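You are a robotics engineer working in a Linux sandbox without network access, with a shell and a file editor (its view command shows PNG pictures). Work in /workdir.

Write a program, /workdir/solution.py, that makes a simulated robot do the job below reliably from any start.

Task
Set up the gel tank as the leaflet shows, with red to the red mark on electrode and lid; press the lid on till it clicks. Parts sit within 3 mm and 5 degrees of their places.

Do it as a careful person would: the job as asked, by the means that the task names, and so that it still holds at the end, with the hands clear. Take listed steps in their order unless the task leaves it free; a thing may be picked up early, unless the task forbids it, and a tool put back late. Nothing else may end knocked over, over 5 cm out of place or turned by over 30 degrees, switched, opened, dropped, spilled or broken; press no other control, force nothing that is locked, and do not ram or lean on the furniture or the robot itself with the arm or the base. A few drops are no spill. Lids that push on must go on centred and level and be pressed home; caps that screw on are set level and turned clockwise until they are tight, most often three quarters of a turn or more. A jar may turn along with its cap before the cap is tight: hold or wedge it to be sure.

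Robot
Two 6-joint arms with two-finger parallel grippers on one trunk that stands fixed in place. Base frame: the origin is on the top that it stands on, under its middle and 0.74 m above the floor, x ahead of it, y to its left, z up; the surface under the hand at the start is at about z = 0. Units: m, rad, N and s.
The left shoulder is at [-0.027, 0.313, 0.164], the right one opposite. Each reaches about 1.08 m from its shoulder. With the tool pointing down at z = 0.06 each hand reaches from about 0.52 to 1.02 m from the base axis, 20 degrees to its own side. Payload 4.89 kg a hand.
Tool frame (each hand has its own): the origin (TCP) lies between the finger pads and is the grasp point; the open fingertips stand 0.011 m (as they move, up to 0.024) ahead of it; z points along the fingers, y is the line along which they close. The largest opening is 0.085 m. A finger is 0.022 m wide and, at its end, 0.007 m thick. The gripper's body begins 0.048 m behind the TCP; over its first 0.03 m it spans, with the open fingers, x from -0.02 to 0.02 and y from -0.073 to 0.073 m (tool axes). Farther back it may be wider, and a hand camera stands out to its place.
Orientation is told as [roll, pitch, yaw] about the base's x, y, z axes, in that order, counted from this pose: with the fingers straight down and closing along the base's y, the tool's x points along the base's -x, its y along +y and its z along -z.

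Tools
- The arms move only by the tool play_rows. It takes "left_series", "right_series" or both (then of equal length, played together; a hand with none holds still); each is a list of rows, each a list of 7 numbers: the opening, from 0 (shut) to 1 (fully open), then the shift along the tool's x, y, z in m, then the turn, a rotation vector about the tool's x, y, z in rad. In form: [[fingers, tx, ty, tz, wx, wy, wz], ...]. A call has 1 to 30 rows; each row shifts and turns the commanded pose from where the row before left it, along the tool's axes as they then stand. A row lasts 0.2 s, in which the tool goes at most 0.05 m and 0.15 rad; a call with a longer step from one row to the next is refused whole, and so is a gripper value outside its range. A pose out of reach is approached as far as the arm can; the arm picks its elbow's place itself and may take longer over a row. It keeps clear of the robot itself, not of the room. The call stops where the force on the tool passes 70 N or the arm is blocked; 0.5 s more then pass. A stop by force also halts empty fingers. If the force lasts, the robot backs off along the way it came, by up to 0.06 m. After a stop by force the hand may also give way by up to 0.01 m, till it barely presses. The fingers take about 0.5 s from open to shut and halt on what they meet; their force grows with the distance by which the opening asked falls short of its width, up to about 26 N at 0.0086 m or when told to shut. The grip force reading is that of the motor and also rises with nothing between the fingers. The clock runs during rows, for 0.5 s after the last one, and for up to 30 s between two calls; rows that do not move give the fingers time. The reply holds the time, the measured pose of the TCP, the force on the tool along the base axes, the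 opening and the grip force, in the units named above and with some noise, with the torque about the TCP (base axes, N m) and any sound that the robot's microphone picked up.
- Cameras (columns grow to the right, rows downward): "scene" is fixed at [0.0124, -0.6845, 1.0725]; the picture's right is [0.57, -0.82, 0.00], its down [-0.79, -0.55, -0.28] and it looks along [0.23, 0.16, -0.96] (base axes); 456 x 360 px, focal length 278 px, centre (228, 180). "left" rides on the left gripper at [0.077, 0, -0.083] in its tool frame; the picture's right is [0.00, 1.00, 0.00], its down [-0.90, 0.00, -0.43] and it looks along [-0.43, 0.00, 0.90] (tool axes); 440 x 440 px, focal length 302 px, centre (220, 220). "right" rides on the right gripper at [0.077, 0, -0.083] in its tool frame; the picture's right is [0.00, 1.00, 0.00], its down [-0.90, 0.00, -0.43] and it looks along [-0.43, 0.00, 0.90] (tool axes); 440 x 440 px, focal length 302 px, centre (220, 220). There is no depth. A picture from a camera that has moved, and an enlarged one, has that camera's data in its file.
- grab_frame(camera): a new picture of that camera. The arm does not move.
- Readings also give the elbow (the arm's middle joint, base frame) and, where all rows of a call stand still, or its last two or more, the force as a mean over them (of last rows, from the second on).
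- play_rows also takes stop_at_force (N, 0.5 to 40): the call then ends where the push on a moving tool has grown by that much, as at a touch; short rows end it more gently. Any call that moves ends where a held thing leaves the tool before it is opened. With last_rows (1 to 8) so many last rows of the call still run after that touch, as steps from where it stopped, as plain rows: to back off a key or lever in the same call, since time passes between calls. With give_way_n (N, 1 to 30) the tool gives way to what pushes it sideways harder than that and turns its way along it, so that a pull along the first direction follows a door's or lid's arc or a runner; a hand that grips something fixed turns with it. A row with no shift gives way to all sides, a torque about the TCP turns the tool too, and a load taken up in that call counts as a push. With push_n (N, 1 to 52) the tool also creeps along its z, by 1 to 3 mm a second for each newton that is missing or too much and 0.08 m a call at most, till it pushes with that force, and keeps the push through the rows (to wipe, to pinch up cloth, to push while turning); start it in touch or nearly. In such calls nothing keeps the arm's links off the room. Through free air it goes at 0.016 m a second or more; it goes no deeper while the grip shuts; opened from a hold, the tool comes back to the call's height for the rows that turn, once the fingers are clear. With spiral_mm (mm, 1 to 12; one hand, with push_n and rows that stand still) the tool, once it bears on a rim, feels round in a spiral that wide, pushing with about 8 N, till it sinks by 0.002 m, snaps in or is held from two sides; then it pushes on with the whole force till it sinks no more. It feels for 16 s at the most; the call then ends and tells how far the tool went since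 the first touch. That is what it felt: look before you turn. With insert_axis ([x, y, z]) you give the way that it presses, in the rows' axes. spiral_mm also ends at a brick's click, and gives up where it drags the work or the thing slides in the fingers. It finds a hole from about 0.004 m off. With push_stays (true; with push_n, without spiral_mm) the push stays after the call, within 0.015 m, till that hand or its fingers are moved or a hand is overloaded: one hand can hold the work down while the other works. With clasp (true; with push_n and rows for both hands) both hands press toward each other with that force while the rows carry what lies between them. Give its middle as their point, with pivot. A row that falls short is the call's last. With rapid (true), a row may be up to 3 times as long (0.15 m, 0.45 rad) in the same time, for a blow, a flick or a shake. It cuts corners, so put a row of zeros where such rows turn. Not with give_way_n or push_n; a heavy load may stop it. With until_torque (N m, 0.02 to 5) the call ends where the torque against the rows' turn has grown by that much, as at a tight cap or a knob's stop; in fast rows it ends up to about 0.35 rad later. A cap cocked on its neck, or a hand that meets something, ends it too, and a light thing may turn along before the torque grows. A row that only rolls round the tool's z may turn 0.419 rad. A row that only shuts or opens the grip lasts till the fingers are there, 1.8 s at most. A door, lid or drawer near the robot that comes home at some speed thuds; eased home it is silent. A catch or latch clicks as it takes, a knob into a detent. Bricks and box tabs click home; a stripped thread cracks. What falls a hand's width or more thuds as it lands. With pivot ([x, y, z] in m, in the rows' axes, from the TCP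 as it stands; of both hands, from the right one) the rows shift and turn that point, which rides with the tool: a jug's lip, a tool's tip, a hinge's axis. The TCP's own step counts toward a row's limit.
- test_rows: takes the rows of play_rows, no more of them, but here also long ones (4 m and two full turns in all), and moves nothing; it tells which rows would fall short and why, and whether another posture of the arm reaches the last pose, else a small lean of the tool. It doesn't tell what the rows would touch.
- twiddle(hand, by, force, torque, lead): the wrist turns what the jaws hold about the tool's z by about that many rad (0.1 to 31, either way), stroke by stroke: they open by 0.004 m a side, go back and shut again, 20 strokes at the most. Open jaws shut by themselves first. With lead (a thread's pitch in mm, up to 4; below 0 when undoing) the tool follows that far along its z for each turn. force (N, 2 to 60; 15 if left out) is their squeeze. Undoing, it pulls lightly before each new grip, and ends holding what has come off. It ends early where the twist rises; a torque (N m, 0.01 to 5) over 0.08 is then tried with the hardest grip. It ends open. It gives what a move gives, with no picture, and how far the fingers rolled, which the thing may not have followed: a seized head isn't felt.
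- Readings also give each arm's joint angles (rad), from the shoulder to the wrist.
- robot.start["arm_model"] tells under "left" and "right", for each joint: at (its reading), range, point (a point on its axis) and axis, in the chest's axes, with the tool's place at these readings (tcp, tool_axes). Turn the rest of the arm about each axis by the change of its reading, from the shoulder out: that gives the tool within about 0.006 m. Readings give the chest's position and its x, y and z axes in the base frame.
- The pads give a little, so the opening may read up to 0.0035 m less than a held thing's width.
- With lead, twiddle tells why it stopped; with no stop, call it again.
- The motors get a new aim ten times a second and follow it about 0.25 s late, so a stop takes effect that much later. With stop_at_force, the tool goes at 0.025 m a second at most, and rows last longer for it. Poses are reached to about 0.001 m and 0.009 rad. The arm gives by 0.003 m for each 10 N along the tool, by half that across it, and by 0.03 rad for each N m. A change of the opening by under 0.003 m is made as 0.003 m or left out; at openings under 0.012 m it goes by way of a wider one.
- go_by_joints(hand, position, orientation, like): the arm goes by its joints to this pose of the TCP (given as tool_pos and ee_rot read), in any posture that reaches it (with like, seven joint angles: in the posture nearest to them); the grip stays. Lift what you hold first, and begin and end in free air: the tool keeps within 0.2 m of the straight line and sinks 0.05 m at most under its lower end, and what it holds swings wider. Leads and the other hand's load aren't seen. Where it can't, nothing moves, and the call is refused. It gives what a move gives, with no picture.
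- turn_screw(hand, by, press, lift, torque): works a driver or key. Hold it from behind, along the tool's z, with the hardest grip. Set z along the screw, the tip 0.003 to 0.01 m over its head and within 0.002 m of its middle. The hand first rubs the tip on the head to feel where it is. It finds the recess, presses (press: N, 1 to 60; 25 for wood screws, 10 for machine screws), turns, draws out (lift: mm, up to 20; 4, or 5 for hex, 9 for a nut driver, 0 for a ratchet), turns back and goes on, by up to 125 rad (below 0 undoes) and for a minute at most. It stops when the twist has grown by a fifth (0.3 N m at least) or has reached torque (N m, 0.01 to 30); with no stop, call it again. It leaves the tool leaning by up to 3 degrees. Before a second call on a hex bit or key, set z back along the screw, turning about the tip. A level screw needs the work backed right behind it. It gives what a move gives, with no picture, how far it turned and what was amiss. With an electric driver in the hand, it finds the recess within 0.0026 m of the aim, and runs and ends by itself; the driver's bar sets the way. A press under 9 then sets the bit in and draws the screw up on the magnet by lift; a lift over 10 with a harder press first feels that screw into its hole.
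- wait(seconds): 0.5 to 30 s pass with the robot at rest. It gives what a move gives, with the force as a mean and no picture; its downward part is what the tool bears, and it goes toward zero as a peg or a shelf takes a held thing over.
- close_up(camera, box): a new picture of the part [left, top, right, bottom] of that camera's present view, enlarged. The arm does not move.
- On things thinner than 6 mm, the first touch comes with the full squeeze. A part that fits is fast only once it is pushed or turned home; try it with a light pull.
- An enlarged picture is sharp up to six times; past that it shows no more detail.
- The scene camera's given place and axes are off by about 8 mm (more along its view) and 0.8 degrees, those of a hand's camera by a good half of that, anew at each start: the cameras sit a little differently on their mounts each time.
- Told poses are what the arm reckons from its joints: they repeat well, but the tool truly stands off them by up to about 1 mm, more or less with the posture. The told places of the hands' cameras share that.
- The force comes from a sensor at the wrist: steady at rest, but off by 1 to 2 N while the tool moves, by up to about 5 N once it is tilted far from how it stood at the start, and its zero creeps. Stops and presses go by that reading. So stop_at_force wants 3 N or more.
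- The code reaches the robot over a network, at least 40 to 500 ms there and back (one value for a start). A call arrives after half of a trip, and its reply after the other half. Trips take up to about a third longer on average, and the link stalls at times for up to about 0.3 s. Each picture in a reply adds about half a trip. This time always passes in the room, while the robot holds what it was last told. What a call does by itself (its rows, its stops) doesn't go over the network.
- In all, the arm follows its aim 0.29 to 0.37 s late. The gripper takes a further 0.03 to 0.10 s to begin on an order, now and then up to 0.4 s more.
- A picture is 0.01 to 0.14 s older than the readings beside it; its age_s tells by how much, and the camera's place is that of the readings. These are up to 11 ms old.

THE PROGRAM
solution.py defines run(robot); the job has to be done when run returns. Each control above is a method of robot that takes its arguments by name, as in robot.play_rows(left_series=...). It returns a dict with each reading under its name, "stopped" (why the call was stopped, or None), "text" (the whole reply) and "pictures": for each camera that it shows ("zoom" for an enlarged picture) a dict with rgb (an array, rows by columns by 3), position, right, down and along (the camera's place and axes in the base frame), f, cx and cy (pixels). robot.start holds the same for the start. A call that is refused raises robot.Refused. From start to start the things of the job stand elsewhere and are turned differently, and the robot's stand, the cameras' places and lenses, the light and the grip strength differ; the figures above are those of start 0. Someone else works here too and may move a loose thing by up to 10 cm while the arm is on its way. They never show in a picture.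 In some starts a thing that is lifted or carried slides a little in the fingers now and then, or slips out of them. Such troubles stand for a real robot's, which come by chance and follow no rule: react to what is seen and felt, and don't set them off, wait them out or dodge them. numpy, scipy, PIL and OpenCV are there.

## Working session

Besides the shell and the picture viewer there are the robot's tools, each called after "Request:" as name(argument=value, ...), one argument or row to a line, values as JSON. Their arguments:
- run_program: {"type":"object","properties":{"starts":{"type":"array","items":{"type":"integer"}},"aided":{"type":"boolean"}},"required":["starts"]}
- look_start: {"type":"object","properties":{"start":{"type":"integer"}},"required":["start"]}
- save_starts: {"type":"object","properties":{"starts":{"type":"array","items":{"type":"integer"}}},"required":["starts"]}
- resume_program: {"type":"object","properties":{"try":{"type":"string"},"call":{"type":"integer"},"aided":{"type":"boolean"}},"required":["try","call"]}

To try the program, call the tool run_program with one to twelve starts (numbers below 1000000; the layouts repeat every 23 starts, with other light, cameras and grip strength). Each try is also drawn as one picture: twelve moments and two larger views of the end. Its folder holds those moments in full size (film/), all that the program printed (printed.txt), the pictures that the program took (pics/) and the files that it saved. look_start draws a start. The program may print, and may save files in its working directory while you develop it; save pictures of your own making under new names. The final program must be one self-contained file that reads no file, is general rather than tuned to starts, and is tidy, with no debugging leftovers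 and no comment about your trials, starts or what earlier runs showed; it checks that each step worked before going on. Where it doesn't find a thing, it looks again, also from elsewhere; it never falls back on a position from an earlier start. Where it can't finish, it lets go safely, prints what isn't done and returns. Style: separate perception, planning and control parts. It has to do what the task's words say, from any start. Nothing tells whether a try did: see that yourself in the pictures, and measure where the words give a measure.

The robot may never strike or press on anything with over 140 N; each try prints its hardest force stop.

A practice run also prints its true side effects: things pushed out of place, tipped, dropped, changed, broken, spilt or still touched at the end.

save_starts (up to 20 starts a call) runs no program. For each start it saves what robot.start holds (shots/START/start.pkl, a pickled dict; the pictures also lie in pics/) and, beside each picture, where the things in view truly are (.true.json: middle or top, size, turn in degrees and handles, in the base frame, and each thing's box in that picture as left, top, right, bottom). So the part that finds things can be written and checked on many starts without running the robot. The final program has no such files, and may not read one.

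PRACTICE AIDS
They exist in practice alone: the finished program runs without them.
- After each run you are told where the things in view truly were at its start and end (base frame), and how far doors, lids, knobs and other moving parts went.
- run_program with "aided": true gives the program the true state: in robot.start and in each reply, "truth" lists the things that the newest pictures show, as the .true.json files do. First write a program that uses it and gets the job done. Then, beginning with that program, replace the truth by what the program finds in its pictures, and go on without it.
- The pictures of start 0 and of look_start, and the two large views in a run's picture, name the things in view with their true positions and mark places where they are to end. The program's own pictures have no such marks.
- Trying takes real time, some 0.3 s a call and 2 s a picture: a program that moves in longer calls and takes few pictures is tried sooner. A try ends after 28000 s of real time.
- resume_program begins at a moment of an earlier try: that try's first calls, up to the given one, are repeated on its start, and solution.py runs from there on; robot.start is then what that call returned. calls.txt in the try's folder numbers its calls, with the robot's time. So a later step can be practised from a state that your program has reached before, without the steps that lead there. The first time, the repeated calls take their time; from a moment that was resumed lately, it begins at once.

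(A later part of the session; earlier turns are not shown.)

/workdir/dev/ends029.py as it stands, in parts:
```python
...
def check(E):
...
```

Request:
run_program(
  starts=[1024,1025,1026,1027,1028,1029,1030,1031,1032,1033,1034],
)

```text
start 1024: the program ran to its end; ended at 419 s after 224 calls; force stops 0; side effects: none; picture: runs/030_start1024/film.png
truly, at the start (base frame, m): gel tank middle [0.454, 0.195, 0.024], turned 142.0 degrees; gel carrier middle [0.322, 0.063, 0.018], turned -56.0 degrees; black electrode plate middle [0.168, 0.083, 0.038], turned 45.0 degrees; red electrode plate middle [0.197, 0.112, 0.038], turned 45.0 degrees; casting gate middle [0.227, 0.142, 0.025], turned 45.0 degrees; casting gate middle [0.257, 0.172, 0.025], turned 45.0 degrees; green well comb middle [0.716, 0.475, 0.028], turned 45.0 degrees; yellow well comb middle [0.656, 0.416, 0.028], turned 45.0 degrees; purple well comb middle [0.686, 0.445, 0.028], turned 45.0 degrees; safety lid middle [0.814, 0.516, 0.032], turned -49.0 degrees; gel tank leaflet middle [0.356, 0.554, 0.133], turned 29.0 degrees
truly, at the end (base frame, m): gel tank middle [0.453, 0.194, 0.024], turned 143.0 degrees; gel carrier middle [0.453, 0.194, 0.044], turned -37.0 degrees; black electrode plate middle [0.53, 0.135, 0.048], turned 142.0 degrees; red electrode plate middle [0.375, 0.254, 0.048], turned 143.0 degrees; casting gate middle [0.408, 0.229, 0.047], turned 143.0 degrees; casting gate middle [0.498, 0.159, 0.047], turned 143.0 degrees; green well comb middle [0.475, 0.176, 0.054], turned -38.0 degrees; yellow well comb middle [0.453, 0.194, 0.054], turned -37.0 degrees; purple well comb middle [0.43, 0.211, 0.054], turned -37.0 degrees; safety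 lid middle [0.453, 0.194, 0.072], turned 142.0 degrees; gel tank leaflet middle [0.356, 0.554, 0.133], turned 29.0 degrees
The gel tank is set up and its lid has clicked.

start 1025: the program ran to its end; ended at 554 s after 336 calls; force stops 0; side effects: none; picture: runs/030_start1025/film.png
truly, at the start (base frame, m): gel tank middle [0.252, -0.55, 0.024], turned 100.0 degrees; gel carrier middle [0.118, -0.254, 0.018], turned -179.0 degrees; black electrode plate middle [0.34, -0.177, 0.038], turned -90.0 degrees; red electrode plate middle [0.34, -0.219, 0.038], turned -90.0 degrees; casting gate middle [0.34, -0.261, 0.025], turned -90.0 degrees; casting gate middle [0.34, -0.303, 0.025], turned -90.0 degrees; green well comb middle [0.23, -0.842, 0.028], turned -90.0 degrees; yellow well comb middle [0.23, -0.758, 0.028], turned -90.0 degrees; purple well comb middle [0.23, -0.8, 0.028], turned -90.0 degrees; safety lid middle [0.375, -0.795, 0.032], turned 90.0 degrees; scrap dish middle [0.29, 0.1, 0.013], turned -90.0 degrees; gel tank leaflet middle [0.581, -0.598, 0.133], turned -95.0 degrees
truly, at the end (base frame, m): gel tank middle [0.253, -0.549, 0.024], turned 100.0 degrees; gel carrier middle [0.253, -0.548, 0.044], turned 100.0 degrees; black electrode plate middle [0.27, -0.646, 0.048], turned 100.0 degrees; red electrode plate middle [0.236, -0.452, 0.048], turned -80.0 degrees; casting gate middle [0.243, -0.493, 0.047], turned -80.0 degrees; casting gate middle [0.263, -0.605, 0.047], turned -80.0 degrees; green well comb middle [0.258, -0.576, 0.054], turned -80.0 degrees; yellow well comb middle [0.254, -0.548, 0.054], turned -80.0 degrees; purple well comb middle [0.249, -0.521, 0.054], turned -80.0 degrees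; safety lid middle [0.253, -0.549, 0.072], turned 100.0 degrees; gel tank leaflet middle [0.581, -0.598, 0.133], turned -95.0 degrees
Looking again: the way to the carrier is not free.
The gel tank is set up and its lid has clicked.

start 1026: the program ran to its end; ended at 431 s after 230 calls; force stops 0; side effects: none; picture: runs/030_start1026/film.png
truly, at the start (base frame, m): gel tank middle [0.498, 0.288, 0.024], turned 66.0 degrees; gel carrier middle [0.478, -0.006, 0.018], turned 71.0 degrees; black electrode plate middle [0.168, 0.083, 0.038], turned 45.0 degrees; red electrode plate middle [0.197, 0.112, 0.038], turned 45.0 degrees; casting gate middle [0.227, 0.142, 0.025], turned 45.0 degrees; casting gate middle [0.257, 0.172, 0.025], turned 45.0 degrees; green well comb middle [0.716, 0.475, 0.028], turned 45.0 degrees; yellow well comb middle [0.656, 0.416, 0.028], turned 45.0 degrees; purple well comb middle [0.686, 0.445, 0.028], turned 45.0 degrees; safety lid middle [0.629, 0.582, 0.032], turned 48.0 degrees; gel tank leaflet middle [0.35, 0.578, 0.133], turned 41.0 degrees
truly, at the end (base frame, m): gel tank middle [0.498, 0.288, 0.024], turned 66.0 degrees; gel carrier middle [0.498, 0.287, 0.044], turned 67.0 degrees; black electrode plate middle [0.459, 0.198, 0.048], turned 66.0 degrees; red electrode plate middle [0.537, 0.377, 0.048], turned 66.0 degrees; casting gate middle [0.475, 0.235, 0.047], turned 66.0 degrees; casting gate middle [0.521, 0.34, 0.047], turned 66.0 degrees; green well comb middle [0.487, 0.261, 0.054], turned 67.0 degrees; yellow well comb middle [0.498, 0.287, 0.054], turned 66.0 degrees; purple well comb middle [0.509, 0.313, 0.054], turned 67.0 degrees; safety lid middle [0.498,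 0.288, 0.072], turned 66.0 degrees; gel tank leaflet middle [0.35, 0.578, 0.133], turned 41.0 degrees
Looking again: the fingers missed the lid.
The gel tank is set up and its lid has clicked.

start 1027: the program ran to its end; ended at 413 s after 234 calls; force stops 0; side effects: none; picture: runs/030_start1027/film.png
truly, at the start (base frame, m): gel tank middle [0.299, -0.539, 0.024], turned -125.0 degrees; black electrode plate middle [0.34, -0.177, 0.038], turned -90.0 degrees; red electrode plate middle [0.34, -0.219, 0.038], turned -90.0 degrees; casting gate middle [0.34, -0.261, 0.025], turned -90.0 degrees; casting gate middle [0.34, -0.303, 0.025], turned -90.0 degrees; green well comb middle [0.23, -0.842, 0.028], turned -90.0 degrees; yellow well comb middle [0.23, -0.758, 0.028], turned -90.0 degrees; purple well comb middle [0.23, -0.8, 0.028], turned -90.0 degrees; safety lid middle [0.492, -0.87, 0.032], turned -114.0 degrees; gel tank leaflet middle [0.539, -0.506, 0.133], turned -86.0 degrees; scrap dish middle [0.29, 0.1, 0.013], turned -90.0 degrees; crusted electrode middle [0.42, 0.2, 0.023], turned -90.0 degrees
truly, at the end (base frame, m): gel tank middle [0.299, -0.539, 0.024], turned -125.0 degrees; gel carrier middle [0.299, -0.539, 0.044], turned -125.0 degrees; black electrode plate middle [0.355, -0.459, 0.048], turned -124.0 degrees; red electrode plate middle [0.242, -0.619, 0.048], turned -125.0 degrees; casting gate middle [0.331, -0.492, 0.047], turned -125.0 degrees; casting gate middle [0.267, -0.586, 0.047], turned -125.0 degrees; green well comb middle [0.315, -0.516, 0.054], turned -124.0 degrees; yellow well comb middle [0.299, -0.538, 0.054], turned -124.0 degrees; purple well comb middle [0.283, -0.562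, 0.054], turned -124.0 degrees; safety lid middle [0.299, -0.539, 0.072], turned -125.0 degrees; gel tank leaflet middle [0.539, -0.506, 0.133], turned -86.0 degrees
Looking again: the fingers missed the lid.
The gel tank is set up and its lid has clicked.

start 1028: the program ran to its end; ended at 371 s after 215 calls; force stops 0; side effects: none; picture: runs/030_start1028/film.png
truly, at the start (base frame, m): gel tank middle [0.522, 0.19, 0.024], turned 72.0 degrees; gel carrier middle [0.399, 0.325, 0.018], turned -78.0 degrees; black electrode plate middle [0.238, 0.153, 0.038], turned 45.0 degrees; red electrode plate middle [0.268, 0.183, 0.038], turned 45.0 degrees; casting gate middle [0.298, 0.213, 0.025], turned 45.0 degrees; casting gate middle [0.327, 0.243, 0.025], turned 45.0 degrees; green well comb middle [0.786, 0.546, 0.028], turned 45.0 degrees; yellow well comb middle [0.727, 0.486, 0.028], turned 45.0 degrees; purple well comb middle [0.757, 0.516, 0.028], turned 45.0 degrees; safety lid middle [0.551, 0.549, 0.032], turned 43.0 degrees; gel tank leaflet middle [0.312, 0.589, 0.133], turned 37.0 degrees
truly, at the end (base frame, m): gel tank middle [0.521, 0.191, 0.024], turned 72.0 degrees; gel carrier middle [0.521, 0.191, 0.044], turned -107.0 degrees; black electrode plate middle [0.491, 0.097, 0.048], turned 73.0 degrees; red electrode plate middle [0.551, 0.284, 0.048], turned 72.0 degrees; casting gate middle [0.538, 0.245, 0.047], turned 72.0 degrees; casting gate middle [0.503, 0.136, 0.047], turned 72.0 degrees; green well comb middle [0.513, 0.164, 0.054], turned 73.0 degrees; yellow well comb middle [0.522, 0.191, 0.054], turned 73.0 degrees; purple well comb middle [0.53, 0.217, 0.054], turned 73.0 degrees;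 safety lid middle [0.521, 0.191, 0.072], turned 72.0 degrees; gel tank leaflet middle [0.312, 0.589, 0.133], turned 37.0 degrees
The gel tank is set up and its lid has clicked.

start 1029: the program ran to its end; ended at 365 s after 215 calls; force stops 0; side effects: none; picture: runs/030_start1029/film.png
truly, at the start (base frame, m): gel tank middle [0.616, 0.329, 0.024], turned -165.0 degrees; gel carrier middle [0.448, 0.108, 0.018], turned 67.0 degrees; black electrode plate middle [0.238, 0.153, 0.038], turned 45.0 degrees; red electrode plate middle [0.268, 0.183, 0.038], turned 45.0 degrees; casting gate middle [0.298, 0.213, 0.025], turned 45.0 degrees; casting gate middle [0.327, 0.242, 0.025], turned 45.0 degrees; green well comb middle [0.786, 0.546, 0.028], turned 45.0 degrees; yellow well comb middle [0.727, 0.486, 0.028], turned 45.0 degrees; purple well comb middle [0.757, 0.516, 0.028], turned 45.0 degrees; safety lid middle [0.675, 0.616, 0.032], turned 45.0 degrees; gel tank leaflet middle [0.376, 0.595, 0.133], turned 55.0 degrees
truly, at the end (base frame, m): gel tank middle [0.616, 0.33, 0.024], turned -166.0 degrees; gel carrier middle [0.615, 0.331, 0.044], turned -166.0 degrees; black electrode plate middle [0.71, 0.355, 0.048], turned 14.0 degrees; red electrode plate middle [0.521, 0.306, 0.048], turned 14.0 degrees; casting gate middle [0.671, 0.345, 0.047], turned 14.0 degrees; casting gate middle [0.561, 0.316, 0.047], turned 14.0 degrees; green well comb middle [0.642, 0.338, 0.054], turned 14.0 degrees; yellow well comb middle [0.615, 0.331, 0.054], turned 14.0 degrees; purple well comb middle [0.589, 0.324, 0.054], turned 14.0 degrees; safety lid middle [0.616, 0.33, 0.072], turned -166.0 degrees; gel tank leaflet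 middle [0.376, 0.595, 0.133], turned 55.0 degrees
The gel tank is set up and its lid has clicked.

start 1030: the program ran to its end; ended at 451 s after 214 calls; force stops 0; side effects: none; picture: runs/030_start1030/film.png
truly, at the start (base frame, m): gel tank middle [0.819, 0.374, 0.024], turned 3.0 degrees; gel carrier middle [0.457, 0.219, 0.018], turned -142.0 degrees; black electrode plate middle [0.38, 0.295, 0.038], turned 45.0 degrees; red electrode plate middle [0.409, 0.324, 0.038], turned 45.0 degrees; casting gate middle [0.439, 0.354, 0.025], turned 45.0 degrees; casting gate middle [0.469, 0.384, 0.025], turned 45.0 degrees; green well comb middle [0.928, 0.687, 0.028], turned 45.0 degrees; yellow well comb middle [0.868, 0.628, 0.028], turned 45.0 degrees; purple well comb middle [0.898, 0.657, 0.028], turned 45.0 degrees; safety lid middle [0.778, 0.74, 0.032], turned -142.0 degrees; gel tank leaflet middle [0.455, 0.692, 0.133], turned 39.0 degrees; scrap dish middle [0.219, 0.064, 0.013], turned 45.0 degrees
truly, at the end (base frame, m): gel tank middle [0.819, 0.373, 0.024], turned 3.0 degrees; gel carrier middle [0.819, 0.373, 0.044], turned -177.0 degrees; black electrode plate middle [0.721, 0.368, 0.048], turned 3.0 degrees; red electrode plate middle [0.917, 0.38, 0.048], turned 3.0 degrees; casting gate middle [0.876, 0.377, 0.047], turned 4.0 degrees; casting gate middle [0.762, 0.37, 0.047], turned 3.0 degrees; green well comb middle [0.791, 0.372, 0.054], turned 3.0 degrees; yellow well comb middle [0.819, 0.373, 0.054], turned 3.0 degrees; purple well comb middle [0.847, 0.374, 0.054], turned 3.0 degrees; safety lid middle [0.819, 0.373, 0.072], turned 3.0 degrees
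The gel tank is set up and its lid has clicked.

start 1031: the program ran to its end; ended at 484 s after 233 calls; force stops 0; side effects: none; picture: runs/030_start1031/film.png
truly, at the start (base frame, m): gel tank middle [0.591, 0.222, 0.024], turned 150.0 degrees; gel carrier middle [0.435, 0.113, 0.018], turned 146.0 degrees; black electrode plate middle [0.238, 0.153, 0.038], turned 45.0 degrees; red electrode plate middle [0.268, 0.183, 0.038], turned 45.0 degrees; casting gate middle [0.298, 0.213, 0.025], turned 45.0 degrees; casting gate middle [0.327, 0.243, 0.025], turned 45.0 degrees; green well comb middle [0.786, 0.546, 0.028], turned 45.0 degrees; yellow well comb middle [0.727, 0.486, 0.028], turned 45.0 degrees; purple well comb middle [0.757, 0.516, 0.028], turned 45.0 degrees; safety lid middle [0.643, 0.607, 0.032], turned -124.0 degrees; gel tank leaflet middle [0.359, 0.592, 0.133], turned 45.0 degrees; rotor leaflet middle [0.252, 0.992, 0.133], turned -135.0 degrees
truly, at the end (base frame, m): gel tank middle [0.591, 0.222, 0.024], turned 150.0 degrees; gel carrier middle [0.591, 0.221, 0.044], turned 150.0 degrees; black electrode plate middle [0.675, 0.173, 0.048], turned 150.0 degrees; red electrode plate middle [0.506, 0.27, 0.048], turned 150.0 degrees; casting gate middle [0.541, 0.25, 0.047], turned -30.0 degrees; casting gate middle [0.641, 0.193, 0.047], turned -30.0 degrees; green well comb middle [0.616, 0.207, 0.054], turned -29.0 degrees; yellow well comb middle [0.591, 0.221, 0.054], turned -30.0 degrees; purple well comb middle [0.567, 0.235, 0.054], turned -30.0 degrees; safety lid middle [0.591, 0.222, 0.072], turned 150.0 degrees; gel tank leaflet middle [0.359, 0.592, 0.133], turned 45.0 degrees
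The gel tank is set up and its lid has clicked.

start 1032: the program ran to its end; ended at 435 s after 277 calls; force stops 0; side effects: none; picture: runs/030_start1032/film.png
truly, at the start (base frame, m): gel tank middle [0.701, 0.26, 0.024], turned 40.0 degrees; gel carrier middle [0.494, 0.238, 0.018], turned 87.0 degrees; black electrode plate middle [0.38, 0.295, 0.038], turned 45.0 degrees; red electrode plate middle [0.409, 0.325, 0.038], turned 45.0 degrees; casting gate middle [0.439, 0.354, 0.025], turned 45.0 degrees; casting gate middle [0.469, 0.384, 0.025], turned 45.0 degrees; green well comb middle [0.928, 0.687, 0.028], turned 45.0 degrees; yellow well comb middle [0.868, 0.628, 0.028], turned 45.0 degrees; purple well comb middle [0.898, 0.658, 0.028], turned 45.0 degrees; safety lid middle [0.791, 0.511, 0.032], turned 170.0 degrees; gel tank leaflet middle [0.533, 0.712, 0.133], turned 63.0 degrees
truly, at the end (base frame, m): gel tank middle [0.701, 0.26, 0.024], turned 41.0 degrees; gel carrier middle [0.702, 0.26, 0.044], turned 40.0 degrees; black electrode plate middle [0.627, 0.196, 0.048], turned 41.0 degrees; red electrode plate middle [0.776, 0.323, 0.048], turned 40.0 degrees; casting gate middle [0.658, 0.222, 0.047], turned 41.0 degrees; casting gate middle [0.745, 0.298, 0.047], turned 40.0 degrees; green well comb middle [0.68, 0.242, 0.054], turned 40.0 degrees; yellow well comb middle [0.702, 0.26, 0.054], turned 40.0 degrees; purple well comb middle [0.724, 0.278, 0.054], turned 40.0 degrees; safety lid middle [0.701, 0.26, 0.072], turned 40.0 degrees
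Looking again: the purple comb slipped out of the fingers.
Looking again: the lid slipped out of the fingers.
The gel tank is set up and its lid has clicked.

start 1033: the program ran to its end; ended at 387 s after 231 calls; force stops 0; side effects: none; picture: runs/030_start1033/film.png
truly, at the start (base frame, m): gel tank middle [0.51, 0.264, 0.024], turned 138.0 degrees; gel carrier middle [0.374, 0.114, 0.018], turned 44.0 degrees; black electrode plate middle [0.238, 0.153, 0.038], turned 45.0 degrees; red electrode plate middle [0.268, 0.183, 0.038], turned 45.0 degrees; casting gate middle [0.298, 0.213, 0.025], turned 45.0 degrees; casting gate middle [0.327, 0.243, 0.025], turned 45.0 degrees; green well comb middle [0.786, 0.546, 0.028], turned 45.0 degrees; yellow well comb middle [0.727, 0.486, 0.028], turned 45.0 degrees; purple well comb middle [0.757, 0.516, 0.028], turned 45.0 degrees; safety lid middle [0.594, 0.541, 0.032], turned 55.0 degrees; gel tank leaflet middle [0.353, 0.579, 0.133], turned 46.0 degrees
truly, at the end (base frame, m): gel tank middle [0.51, 0.264, 0.024], turned 138.0 degrees; gel carrier middle [0.509, 0.264, 0.044], turned 138.0 degrees; black electrode plate middle [0.583, 0.198, 0.048], turned 138.0 degrees; red electrode plate middle [0.438, 0.329, 0.048], turned 138.0 degrees; casting gate middle [0.552, 0.225, 0.047], turned 138.0 degrees; casting gate middle [0.467, 0.302, 0.047], turned -43.0 degrees; green well comb middle [0.529, 0.245, 0.054], turned -42.0 degrees; yellow well comb middle [0.509, 0.264, 0.054], turned -42.0 degrees; purple well comb middle [0.488, 0.282, 0.054], turned -42.0 degrees; safety lid middle [0.51, 0.264, 0.072], turned 138.0 degrees; gel tank leaflet middle [0.353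, 0.579, 0.133], turned 46.0 degrees
The gel tank is set up and its lid has clicked.

start 1034: the program ran to its end; ended at 354 s after 216 calls; force stops 0; side effects: none; picture: runs/030_start1034/film.png
truly, at the start (base frame, m): gel tank middle [0.553, 0.327, 0.024], turned 88.0 degrees; gel carrier middle [0.406, 0.13, 0.018], turned 47.0 degrees; black electrode plate middle [0.238, 0.153, 0.038], turned 45.0 degrees; red electrode plate middle [0.268, 0.183, 0.038], turned 45.0 degrees; casting gate middle [0.298, 0.213, 0.025], turned 45.0 degrees; casting gate middle [0.327, 0.242, 0.025], turned 45.0 degrees; green well comb middle [0.786, 0.546, 0.028], turned 45.0 degrees; yellow well comb middle [0.727, 0.486, 0.028], turned 45.0 degrees; purple well comb middle [0.757, 0.516, 0.028], turned 45.0 degrees; safety lid middle [0.721, 0.684, 0.032], turned -129.0 degrees; gel tank leaflet middle [0.388, 0.534, 0.133], turned 46.0 degrees
truly, at the end (base frame, m): gel tank middle [0.552, 0.326, 0.024], turned 89.0 degrees; gel carrier middle [0.553, 0.326, 0.044], turned 89.0 degrees; black electrode plate middle [0.55, 0.229, 0.048], turned 89.0 degrees; red electrode plate middle [0.554, 0.424, 0.048], turned 89.0 degrees; casting gate middle [0.553, 0.384, 0.047], turned 89.0 degrees; casting gate middle [0.552, 0.269, 0.047], turned 89.0 degrees; green well comb middle [0.553, 0.298, 0.054], turned 89.0 degrees; yellow well comb middle [0.553, 0.326, 0.054], turned 89.0 degrees; purple well comb middle [0.554, 0.354, 0.054], turned 89.0 degrees; safety lid middle [0.552, 0.326, 0.072], turned 89.0 degrees; gel tank leaflet middle [0.388, 0.534, 0.133], turned 46.0 degrees
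The gel tank is set up and its lid has clicked.
```

```bash
cd /workdir && cat > dev/ends030.py <<'EOF'
from ends029 import check
check({
1024: "453 194 24 143;453 194 44 -37;530 135 48 142;375 254 48 143;408 229 47 143;498 159 47 143;475 176 54 -38;453 194 54 -37;430 211 54 -37;453 194 72 142",
1025: "253 -549 24 100;253 -548 44 100;270 -646 48 100;236 -452 48 -80;243 -493 47 -80;263 -605 47 -80;258 -576 54 -80;254 -548 54 -80;249 -521 54 -80;253 -549 72 100",
1026: "498 288 24 66;498 287 44 67;459 198 48 66;537 377 48 66;475 235 47 66;521 340 47 66;487 261 54 67;498 287 54 66;509 313 54 67;498 288 72 66",
1027: "299 -539 24 -125;299 -539 44 -125;355 -459 48 -124;242 -619 48 -125;331 -492 47 -125;267 -586 47 -125;315 -516 54 -124;299 -538 54 -124;283 -562 54 -124;299 -539 72 -125",
1028: "521 191 24 72;521 191 44 -107;491 97 48 73;551 284 48 72;538 245 47 72;503 136 47 72;513 164 54 73;522 191 54 73;530 217 54 73;521 191 72 72",
1029: "616 330 24 -166;615 331 44 -166;710 355 48 14;521 306 48 14;671 345 47 14;561 316 47 14;642 338 54 14;615 331 54 14;589 324 54 14;616 330 72 -166",
1030: "819 373 24 3;819 373 44 -177;721 368 48 3;917 380 48 3;876 377 47 4;762 370 47 3;791 372 54 3;819 373 54 3;847 374 54 3;819 373 72 3",
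1031: "591 222 24 150;591 221 44 150;675 173 48 150;506 270 48 150;541 250 47 -30;641 193 47 -30;616 207 54 -29;591 221 54 -30;567 235 54 -30;591 222 72 150",
1032: "701 260 24 41;702 260 44 40;627 196 48 41;776 323 48 40;658 222 47 41;745 298 47 40;680 242 54 40;702 260 54 40;724 278 54 40;701 260 72 40",
1033: "510 264 24 138;509 264 44 138;583 198 48 138;438 329 48 138;552 225 47 138;467 302 47 -43;529 245 54 -42;509 264 54 -42;488 282 54 -42;510 264 72 138",
1034: "552 326 24 89;553 326 44 89;550 229 48 89;554 424 48 89;553 384 47 89;552 269 47 89;553 298 54 89;553 326 54 89;554 354 54 89;552 326 72 89",
})
EOF
cd dev && python3 ends030.py; cd ..; cmp solution.py runs/030_start1034/solution.py && echo same-file; grep -n -i "click" solution.py; grep -n -E "^(import|from) " solution.py; python3 -m pyflakes solution.py 2>&1 | head
```

```text
1024 worst 1.4 mm (black), 1 deg, gates at both ends: True
1025 worst 1.4 mm (yellow), 0 deg, gates at both ends: True
1026 worst 1.5 mm (green), 1 deg, gates at both ends: True
1027 worst 1.0 mm (yellow), 1 deg, gates at both ends: True
1028 worst 1.0 mm (yellow), 1 deg, gates at both ends: True
1029 worst 1.8 mm (black), 0 deg, gates at both ends: True
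1030 worst 1.9 mm (red), 1 deg, gates at both ends: True
1031 worst 1.3 mm (green), 1 deg, gates at both ends: True
1032 worst 1.9 mm (purple), 1 deg, gates at both ends: True
1033 worst 1.8 mm (green), 1 deg, gates at both ends: True
1034 worst 1.5 mm (purple), 0 deg, gates at both ends: True
same-file
1799:        self.scene, self.hold, self.clicked = Scene(), None, False
1942:        if self.clicked or self.scene.confirm("tank", pictures, flat(0.003, 0.015)):
2092:                home = self.clicked = self.press() if -0.005 < height < 0.008 else "snap" in hand.sounds
2105:        """Presses down on the lid, a little harder each time; True once it has clicked."""
2147:            if not (self.clicked or scene.confirm(thing, [self.picture(self.outline(thing, 0.01))],
2154:        if self.clicked if thing == "lid" else scene.sits(thing):
2202:    print(f"Not done: {', '.join(left)}." if left else "The gel tank is set up and its lid has clicked.")
3:import itertools
4:from collections import Counter
5:from dataclasses import dataclass
6:from functools import cache, cached_property
8:import cv2
9:import numpy as np
10:from scipy.optimize import least_squares, linear_sum_assignment
11:from scipy.spatial.transform import Rotation
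python3.13: No module named pyflakes
```

View /workdir/runs/030_start1032/film.png

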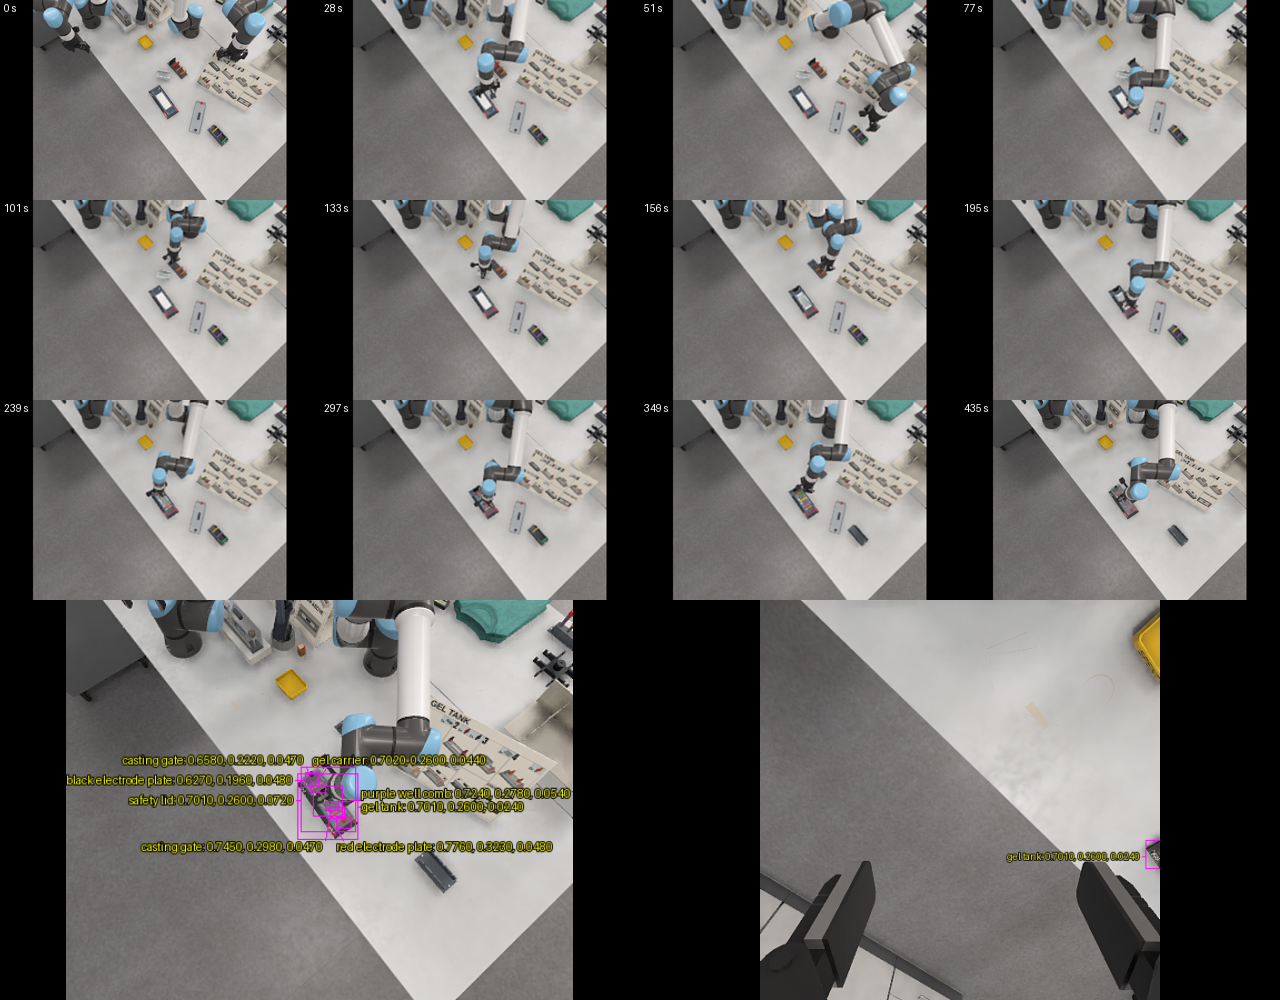

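```bash
cd /workdir && cat src/00_head.py && cat src/60_job.py
```

```text
"""Sets up a gel tank: electrodes, carrier, casting gates, combs and lid."""

import itertools
from collections import Counter
from dataclasses import dataclass
from functools import cache, cached_property

import cv2
import numpy as np
from scipy.optimize import least_squares, linear_sum_assignment
from scipy.spatial.transform import Rotation

MM = 1e-3


class Setback(Exception):
    """A step did not go as planned; it can be tried again."""


class Stuck(Exception):
    """The job cannot go on."""


@dataclass
class Hold:
    """A part between the fingers."""
    thing: str
    pinch: Pinch
    part: np.ndarray        # the part in the tool's frame
    origin: np.ndarray      # where it was taken from

    @property
    def load(self):
        spheres = load_beads(SHAPES[self.thing])
        return np.c_[carry(self.part, spheres[:, :3]), spheres[:, 3]]


def disc(middle, radius):
    """Points on and round a spot on the bench."""
    return (middle[0], middle[1], 0.02) + np.array([(0, 0, 0)] + [(x, y, 0) for x, y in circle(0, radius)])


class Job:
    """Looks over the bench and puts the parts into the tank with the nearer hand."""

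    ATTEMPTS = 20
    TOUCH = 8.0             # N, for setting a part down
    PRESS = 55.0            # N, the most that the lid is pressed with
    NUDGE = 1.2 * MM        # by which a part that has caught is shifted

    def __init__(self, robot):
        camera = camera_frame(robot.start["pictures"]["scene"])
        x, y, _ = camera[:3, 3] - camera[:3, 2] * camera[2, 3] / camera[2, 2]
        left, right = Hand(robot, "left"), Hand(robot, "right")
        # The search begins on the side toward which the scene camera and the hands are turned.
        leftward = y + (left.pose[1, 3] + right.pose[1, 3]) / 2 > 0
        self.hand, self.idle = (left, right) if leftward else (right, left)
        self.focus = np.array([x, (y + self.hand.arm.shoulder[1]) / 2, 0.0])
        self.scene, self.hold, self.clicked = Scene(), None, False
        self.places, self.homes, self.attempts = self.scene.places, {}, Counter()
        self.planner = Planner(self.hand, self.idle, self.places)

    # -- moving and looking --

    @property
    def load(self):
        return self.hold and self.hold.load

    def guard(self, stopped):
        """Passes on why a call stopped, unless the held part has been lost."""
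        if "left the tool" in (stopped or ""):
            self.hand.wait()
        if self.hold and self.hand.gap < 0.0012:
            thing, spot = self.hold.thing, self.hand.pose[:3, 3]
            far = np.linalg.norm((spot - self.hold.origin[:3, 3])[:2]) > 0.05
            self.places[thing] = flat_frame(*spot[:2]) if far else self.hold.origin
            self.hold = None
            raise Setback(f"the {thing} slipped out of the fingers")
        return stopped

    def travel(self, goal):
        """Brings the hand to a tool frame through free air; False if it can't."""
        for _ in range(2):
            path = self.planner.path(goal, self.load)
            if path is None:
                return False
            stopped = self.guard(self.hand.follow(path))
            if not stopped:
                return True
            if "blocked" in stopped or "force" in stopped:
                break
        return False

    def picture(self, points=None, past_load=False):
        """A picture from where the hand is; with past_load, what it holds is masked out."""
        hand, hold = self.hand, self.hold
        masked = hold and past_load and not SHAPES[hold.thing].clear
        load = [carry(hold.part, SHAPES[hold.thing].hull)] if masked else []
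        links = hand.arm.body(hand.posture, hand.gap)
        centres, radii = join(links["foot"], links["shoulder"], links["upper"], self.planner.idle_body())
        return Picture(hand.shoot(points), self.scene.eye, hand.pose, hand.gap, (centres[0], radii), load)

    def look(self, points, distance, taken=(), heading=None, pitch=0.35):
        """A list with a picture of the points, from another side than those taken."""
        if not self.hold:
            self.hand.opening = FULL_OPENING
        heading = yaw_of(self.hand.pose[:3, :3] @ DOWN) if heading is None else heading
        axes, spots = rot(2, heading) @ rot(1, pitch) @ DOWN, [picture.camera[:3, 3] for picture in taken]
        for tool in self.planner.viewpoints(points, distance, axes, spots, self.load):
            if self.travel(tool):
                return [self.picture(points, past_load=True)]
        return []

    def look_round(self, points, distance, count):
        pictures = []
        for _ in range(count):
            pictures += self.look(points, distance, pictures)
        return pictures

    def outline(self, thing, margin=0.0):
        """Corners of a box round a thing at its known place."""
        return carry(self.places[thing], corners(SHAPES[thing].bounds + [[0], [margin]]))

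    def roam(self, middle, reach, count, seen=()):
        """Pictures from high up, each from where most of the bench that is still unseen shows."""
        ticks = np.arange(-0.75, 0.76, 0.05)
        cells = middle + np.array(list(itertools.product(ticks, ticks, [0.02])))
        weights = np.exp(-(np.linalg.norm(cells - middle, axis=1) / reach) ** 4)
        cells, weights, taken = cells[weights > 0.02], weights[weights > 0.02], [picture.tool for picture in seen]
        for _ in range(count):
            if any(self.travel(tool) for tool in self.planner.lookouts(cells, weights, taken)):
                taken.append(self.hand.pose)
                yield self.picture()

    # -- getting to know the bench --

    def get_ready(self):
        """Lifts both hands over all that stands on the bench, and draws the idle arm in."""
        for hand in (self.hand, self.idle):
            hand.opening = FULL_OPENING
            hand.follow([raised(hand.aim, max(UNSEEN_HEIGHT + 0.09 - hand.aim[2, 3], 0))])
        arm, posture = self.idle.arm, self.idle.posture
        self.idle.follow(arm.tools(np.linspace(posture, arm.drawn_up(posture), 12)[1:]))

    def survey(self):
        """Finds all things of the job."""
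        scene, pictures = self.scene, []

        def look_out(middle, count):
            for picture in self.roam(middle, 0.5, count, pictures):
                scene.eye.whites.append(bench_white(picture.rgb))
                pictures.append(picture)

        def seek(thing, middle, check=None):
            for _ in range(14):
                if scene.find(thing, pictures, middle, 0.7, leeway=0.08) and (not check or check(thing, pictures)):
                    return self.places[thing][:3, 3] * (1, 1, 0)
                self.places.pop(thing, None)
                look_out(middle, 1)
            raise Stuck(f"the {thing} was not found")

        look_out(self.focus, 3)
        seek("leaflet", self.focus, self.check_from_above)
        tank = seek("tank", self.focus)
        if not scene.is_leaflet(self.places["leaflet"], pictures):
            seek("leaflet", tank, self.check_from_above)
        tank = seek("tank", tank, self.calibrate)
        scene.confirm("leaflet", pictures, flat(0.004, 0.02))
        for thing in ("plate rack", "comb rack", "lid", "carrier"):
            seek(thing, tank, self.check_closely)

    def check_from_above(self, thing, pictures):
        """Makes sure of a large thing with more pictures from high up."""
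        middle = self.places.pop(thing)[:3, 3]
        pictures.extend(self.roam(middle, 0.22, 2))
        return self.scene.find(thing, pictures, middle, 0.35)

    def calibrate(self, thing, pictures):
        """Looks at the tank from all sides, near and far, to learn how the camera sits."""
        points, views = self.outline(thing, 0.01), []
        outward = self.places[thing][:3, 3] - self.hand.arm.shoulder
        for turn, pitch, distance in ((-1.9, 0.3, 0.33), (-1.7, 0.0, 0.2), (0.0, 0.2, 0.25),
                                      (1.7, 0.0, 0.2), (1.9, 0.3, 0.33)):
            views += self.look(points, distance, (), np.arctan2(outward[1], outward[0]) + turn, pitch)
        pictures.extend(views)
        return len(views) > 2 and self.scene.calibrate(views)

    def check_closely(self, thing, pictures):
        """Makes sure of a thing from near by; of a rack, also of what stands in it."""
        views = []
        for _ in range(3):
            views += self.look(self.outline(thing, 0.04), 0.3, views)
            if views and (self.scene.fill_rack(thing, views) if thing in RACKS
                          else self.scene.find(thing, views, self.places[thing][:3, 3], 0.15)):
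                return True
        pictures.extend(views)
        return False

    def check_tank(self):
        """Pictures of the tank from two sides; if it has been moved, it is first found again."""
        pictures = self.look_round(self.outline("tank"), 0.26, 2)
        if self.clicked or self.scene.confirm("tank", pictures, flat(0.003, 0.015)):
            return pictures
        if self.hold:
            self.put_back()
            self.search_for("tank")
            raise Setback("the tank was not where it had been")
        self.search_for("tank")
        return self.look_round(self.outline("tank"), 0.26, 2)

    def search_for(self, thing):
        """Looks about a thing's last known place, and then farther off, till it is found."""
        scene, middle = self.scene, self.places[thing][:3, 3] * (1, 1, 0)

        def found(radius):
            if SHAPES[thing].probes and scene.find(thing, pictures, middle, radius):
                return self.check_closely(thing, [])
            return (thing != "tank" and scene.hunt(thing, pictures, middle, radius)
                    and scene.settle(thing, self.look_round(self.outline(thing, 0.01), 0.22, 3)))

        pictures = self.look(disc(middle, 0.12), 0.34)
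        for radius, distance in ((0.12, 0.34), (0.12, 0.3), (0.2, 0.44), (0.2, 0.44)):
            pictures += self.look(disc(middle, radius), distance, pictures)
            if pictures and found(radius + 0.1):
                return
        for picture in self.roam(middle, 0.4, 6):
            pictures.append(picture)
            if found(0.5):
                return
        raise Stuck(f"the {thing} was not found again")

    # -- handling a part --

    def plan(self, thing, aside):
        """How to bring a part to its seat if it is due, or else to a place from which it can be."""
        pose = self.places[thing]
        move = not aside and thing in self.scene.due() and self.planner.move_to_seat(thing, pose)
        if move:
            return move, True
        bare = self.scene.bare(list(self.roam(pose[:3, 3] * (1, 1, 0), 0.3, 2)), pose[:3, 3])
        move = self.planner.move_to_stopover(thing, pose, self.homes.get(thing, pose), bare)
        if not move:
            self.planner.barred.clear()
            raise Setback(f"the {thing} can't be reached")
        return move, False

    def take(self, thing, move):
        """Checks a part's place from close by, grips it and lifts it."""
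        hand, planned = self.hand, self.places[thing]
        hand.opening = move.pinch.opening
        if not self.travel(backed_off(planned @ move.grasp)):
            self.planner.barred.append(planned @ move.grasp)
            raise Setback(f"the way to the {thing} is not free")
        if not self.scene.confirm(thing, [self.picture(self.outline(thing, 0.005))], flat(0.002, 0.03)):
            self.planner.barred.append(planned @ move.grasp)
            raise Setback(f"the {thing} is not where it was")
        tool = self.places[thing] @ move.grasp
        hand.line(backed_off(tool))
        stopped = hand.line(tool, 0.005, stop_at_force=7) or hand.true_up()
        if stopped and apart(hand.pose, tool)[0] > 0.003:
            self.planner.barred.append(tool)
            self.step_back()
            raise Setback(f"the hand did not get down to the {thing}")
        hand.set_opening(move.pinch.width + 0.004)
        floor = floor_under(thing, self.places[thing], self.places)
        if gap_to_bench(placed(finger_beads(move.pinch.width), tool))[0] < floor + 0.0035:
            self.feel_for_floor()
        hand.set_opening(0.0)
        if abs(hand.gap - move.pinch.width) > 0.002:
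            self.let_go(move.pinch)
            raise Setback(f"the fingers missed the {thing}")
        self.hold = Hold(thing, move.pinch, inverse(move.grasp), self.places.pop(thing))
        self.homes.setdefault(thing, self.hold.origin)
        if self.guard(hand.line(raised(hand.aim, LIFT), 0.012)):
            self.planner.barred.append(tool)
            raise Setback(f"the {thing} did not come free")

    def feel_for_floor(self):
        """Sets the fingertips just over what a flat part lies on, so that they get all of its edge."""
        hand = self.hand
        hand.line(raised(hand.aim, -0.006), 0.001, stop_at_force=4)
        hand.line(raised(hand.pose, 0.0008))

    def step_back(self):
        """Draws the hand back along its fingers."""
        goal = backed_off(self.hand.aim)
        for _ in range(2):
            if not self.hand.line(goal, 0.012):
                break

    def let_go(self, pinch):
        hand = self.hand
        hand.line(hand.pose)
        hand.set_opening(pinch.opening)
        self.hold = None
        self.step_back()

    def hover(self, goal):
        """Carries the held part to over a goal, and measures how it now sits in the fingers."""
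        hand, hold = self.hand, self.hold
        if not self.travel(raised(goal @ inverse(hold.part), self.planner.headroom(hold.thing, goal))):
            self.planner.barred.append(goal @ inverse(hold.part))
            raise Setback(f"the {hold.thing} can't be brought over its place")
        guess = hand.pose @ hold.part
        pictures = [self.picture()]
        if SHAPES[hold.thing].small:
            pictures.append(self.picture(carry(guess, SHAPES[hold.thing].hull)))
        sighting = self.scene.in_hand(hold.thing, hold.pinch, guess, pictures)
        self.guard(hand.wait())
        if sighting.support < 0.45:
            raise Setback(f"the {hold.thing} does not sit in the fingers as it should")
        hold.part = inverse(pictures[0].tool) @ sighting.pose
        return pictures[0]

    def lower(self, goal):
        """Lowers the held part onto a goal till it touches; gives how far over it that is."""
        hand, hold = self.hand, self.hold
        tool = goal @ inverse(hold.part)
        self.guard(hand.line(raised(tool, hand.aim[2, 3] - tool[2, 3])) or hand.true_up())
        self.guard(hand.line(raised(tool, -0.010), 0.0025, stop_at_force=self.TOUCH))
        return hand.pose[2, 3] - tool[2, 3]

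    def over_tank(self, seat):
        """Hovers over a seat, given in the tank's frame, and measures the tank; gives the seat."""
        for leeway in (0.0, 0.2, 0.3):
            picture = self.hover(self.places["tank"] @ seat)
            sighting = self.scene.tank_below(self.hold.thing, picture.tool @ self.hold.part, picture)
            if self.scene.accept("tank", sighting, leeway):
                return self.places["tank"] @ seat
            self.check_tank()
        raise Setback("the tank does not show under the hand")

    def nudges(self, height):
        """Level shifts for a part that has caught: high up it does so with an edge, low down with a face."""
        closing = unit(self.hand.aim[:3, 1] * (1, 1, 0))
        ways = np.cross(closing, (0, 0, -1)), closing
        return [sign * self.NUDGE * way for way in (ways if height > 0.012 else ways[::-1]) for sign in (1, -1)]

    def insert(self, move):
        """Sets the held part into its seat; where it catches, tries round the spot at which it went deepest."""
        hand, hold = self.hand, self.hold
        seat = inverse(self.places["tank"]) @ move.goal
        shifts, least, count = [np.zeros(3)], np.inf, 0
        while shifts:
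            shift, count = shifts.pop(0), count + 1
            if count == 4:
                self.check_tank()
            goal = self.over_tank(seat)
            above, hand.sounds = hand.aim, ""
            height = self.lower(frame(shift) @ goal)
            if hold.thing == "lid":
                home = self.clicked = self.press() if -0.005 < height < 0.008 else "snap" in hand.sounds
            else:
                home = -0.008 < height < max(0.005, move.drop + 0.002)
            if home:
                self.places[hold.thing] = goal
                self.let_go(hold.pinch)
                return
            self.guard(hand.line(raised(hand.aim, above[2, 3] - hand.aim[2, 3]), 0.012))
            if height < least - 0.005:
                shifts, least = [shift] + [shift + nudge for nudge in self.nudges(height)], height
        raise Setback(f"the {hold.thing} does not go into its seat")

    def press(self):
        """Presses down on the lid, a little harder each time; True once it has clicked."""
        hand = self.hand
        for _ in range(30):
            if "snap" in hand.sounds or hand.force[2] > self.PRESS or hand.line(raised(hand.aim, -0.0015)):
                break
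        return "snap" in hand.sounds

    def set_down(self, goal):
        """Puts the held part down outside the tank."""
        hold = self.hold
        self.hover(goal)
        if self.lower(goal) < -0.008:
            self.guard(self.hand.line(raised(self.hand.aim, LIFT), 0.012))
            raise Setback(f"nothing bears the {hold.thing} there")
        self.places[hold.thing] = goal
        self.let_go(hold.pinch)

    def put_back(self):
        """Brings a part that is still held back to where it came from."""
        hold = self.hold
        if hold:
            try:
                self.travel(raised(hold.origin @ inverse(hold.part), LIFT))
                self.guard(self.hand.line(raised(self.hand.aim, -self.hand.aim[2, 3]), 0.004, stop_at_force=self.TOUCH))
            except Setback:
                return
            self.places[hold.thing] = self.hand.pose @ hold.part
            self.let_go(hold.pinch)

    def shift(self, thing, aside=False):
        """Moves a part once, and sees where it then is."""
        scene = self.scene
        self.attempts[thing] += 1
        if self.attempts[thing] > self.ATTEMPTS:
            raise Stuck(f"the {thing} could not be put in")
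        try:
            move, direct = self.plan(thing, aside)
            self.take(thing, move)
            if direct:
                self.insert(move)
            else:
                self.set_down(move.goal)
            if not (self.clicked or scene.confirm(thing, [self.picture(self.outline(thing, 0.01))],
                                                  (0.0008, 0.0008, 0.003, 0.02, 0.02, 0.02))):
                raise Setback(f"the {thing} is not where it was put")
        except Setback as setback:
            print(f"Looking again: {setback}.")
            self.put_back()
            self.search_for(thing)
        if self.clicked if thing == "lid" else scene.sits(thing):
            scene.seated.append(thing)

    def advance(self, thing):
        """Brings a part on its way; first clears what blocks it, undoing steps from the last on."""
        while other := self.planner.blocker(thing):
            if other in self.scene.seated:
                self.shift(self.scene.seated.pop(), aside=True)
            else:
                self.shift(other)
        self.shift(thing)

    def inspect(self, things):
        """Looks the tank over from two sides; parts that do not sit right count as loose again."""
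        scene, pictures = self.scene, self.check_tank()
        for thing in things:
            if not (scene.confirm(thing, pictures, loose(0.0015, 0.02)) and scene.sits(thing)):
                self.search_for(thing)
                if not scene.sits(thing):
                    scene.seated.remove(thing)
        return all(thing in scene.seated for thing in things)

    def do(self):
        """Goes through the leaflet's steps; the lid goes on once all else is seen to sit."""
        scene = self.scene
        self.get_ready()
        self.survey()
        while scene.due() != ["lid"] or not self.inspect(list(scene.seated)):
            self.advance(scene.due()[0])
        while scene.due():
            self.shift("lid")
        self.inspect(["lid"])

    def withdraw(self):
        """Puts down what is still held, and takes the hand clear of the work."""
        self.put_back()
        if "tank" in self.places:
            self.look(self.outline("tank"), 0.3)


def run(robot):
    job = Job(robot)
    try:
        job.do()
    except (Stuck, Setback, robot.Refused) as reason:
        print(f"Stopped: {reason}.")
    job.withdraw()
    left = [thing for thing in SEATS if thing not in job.scene.seated]
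    print(f"Not done: {', '.join(left)}." if left else "The gel tank is set up and its lid has clicked.")
```

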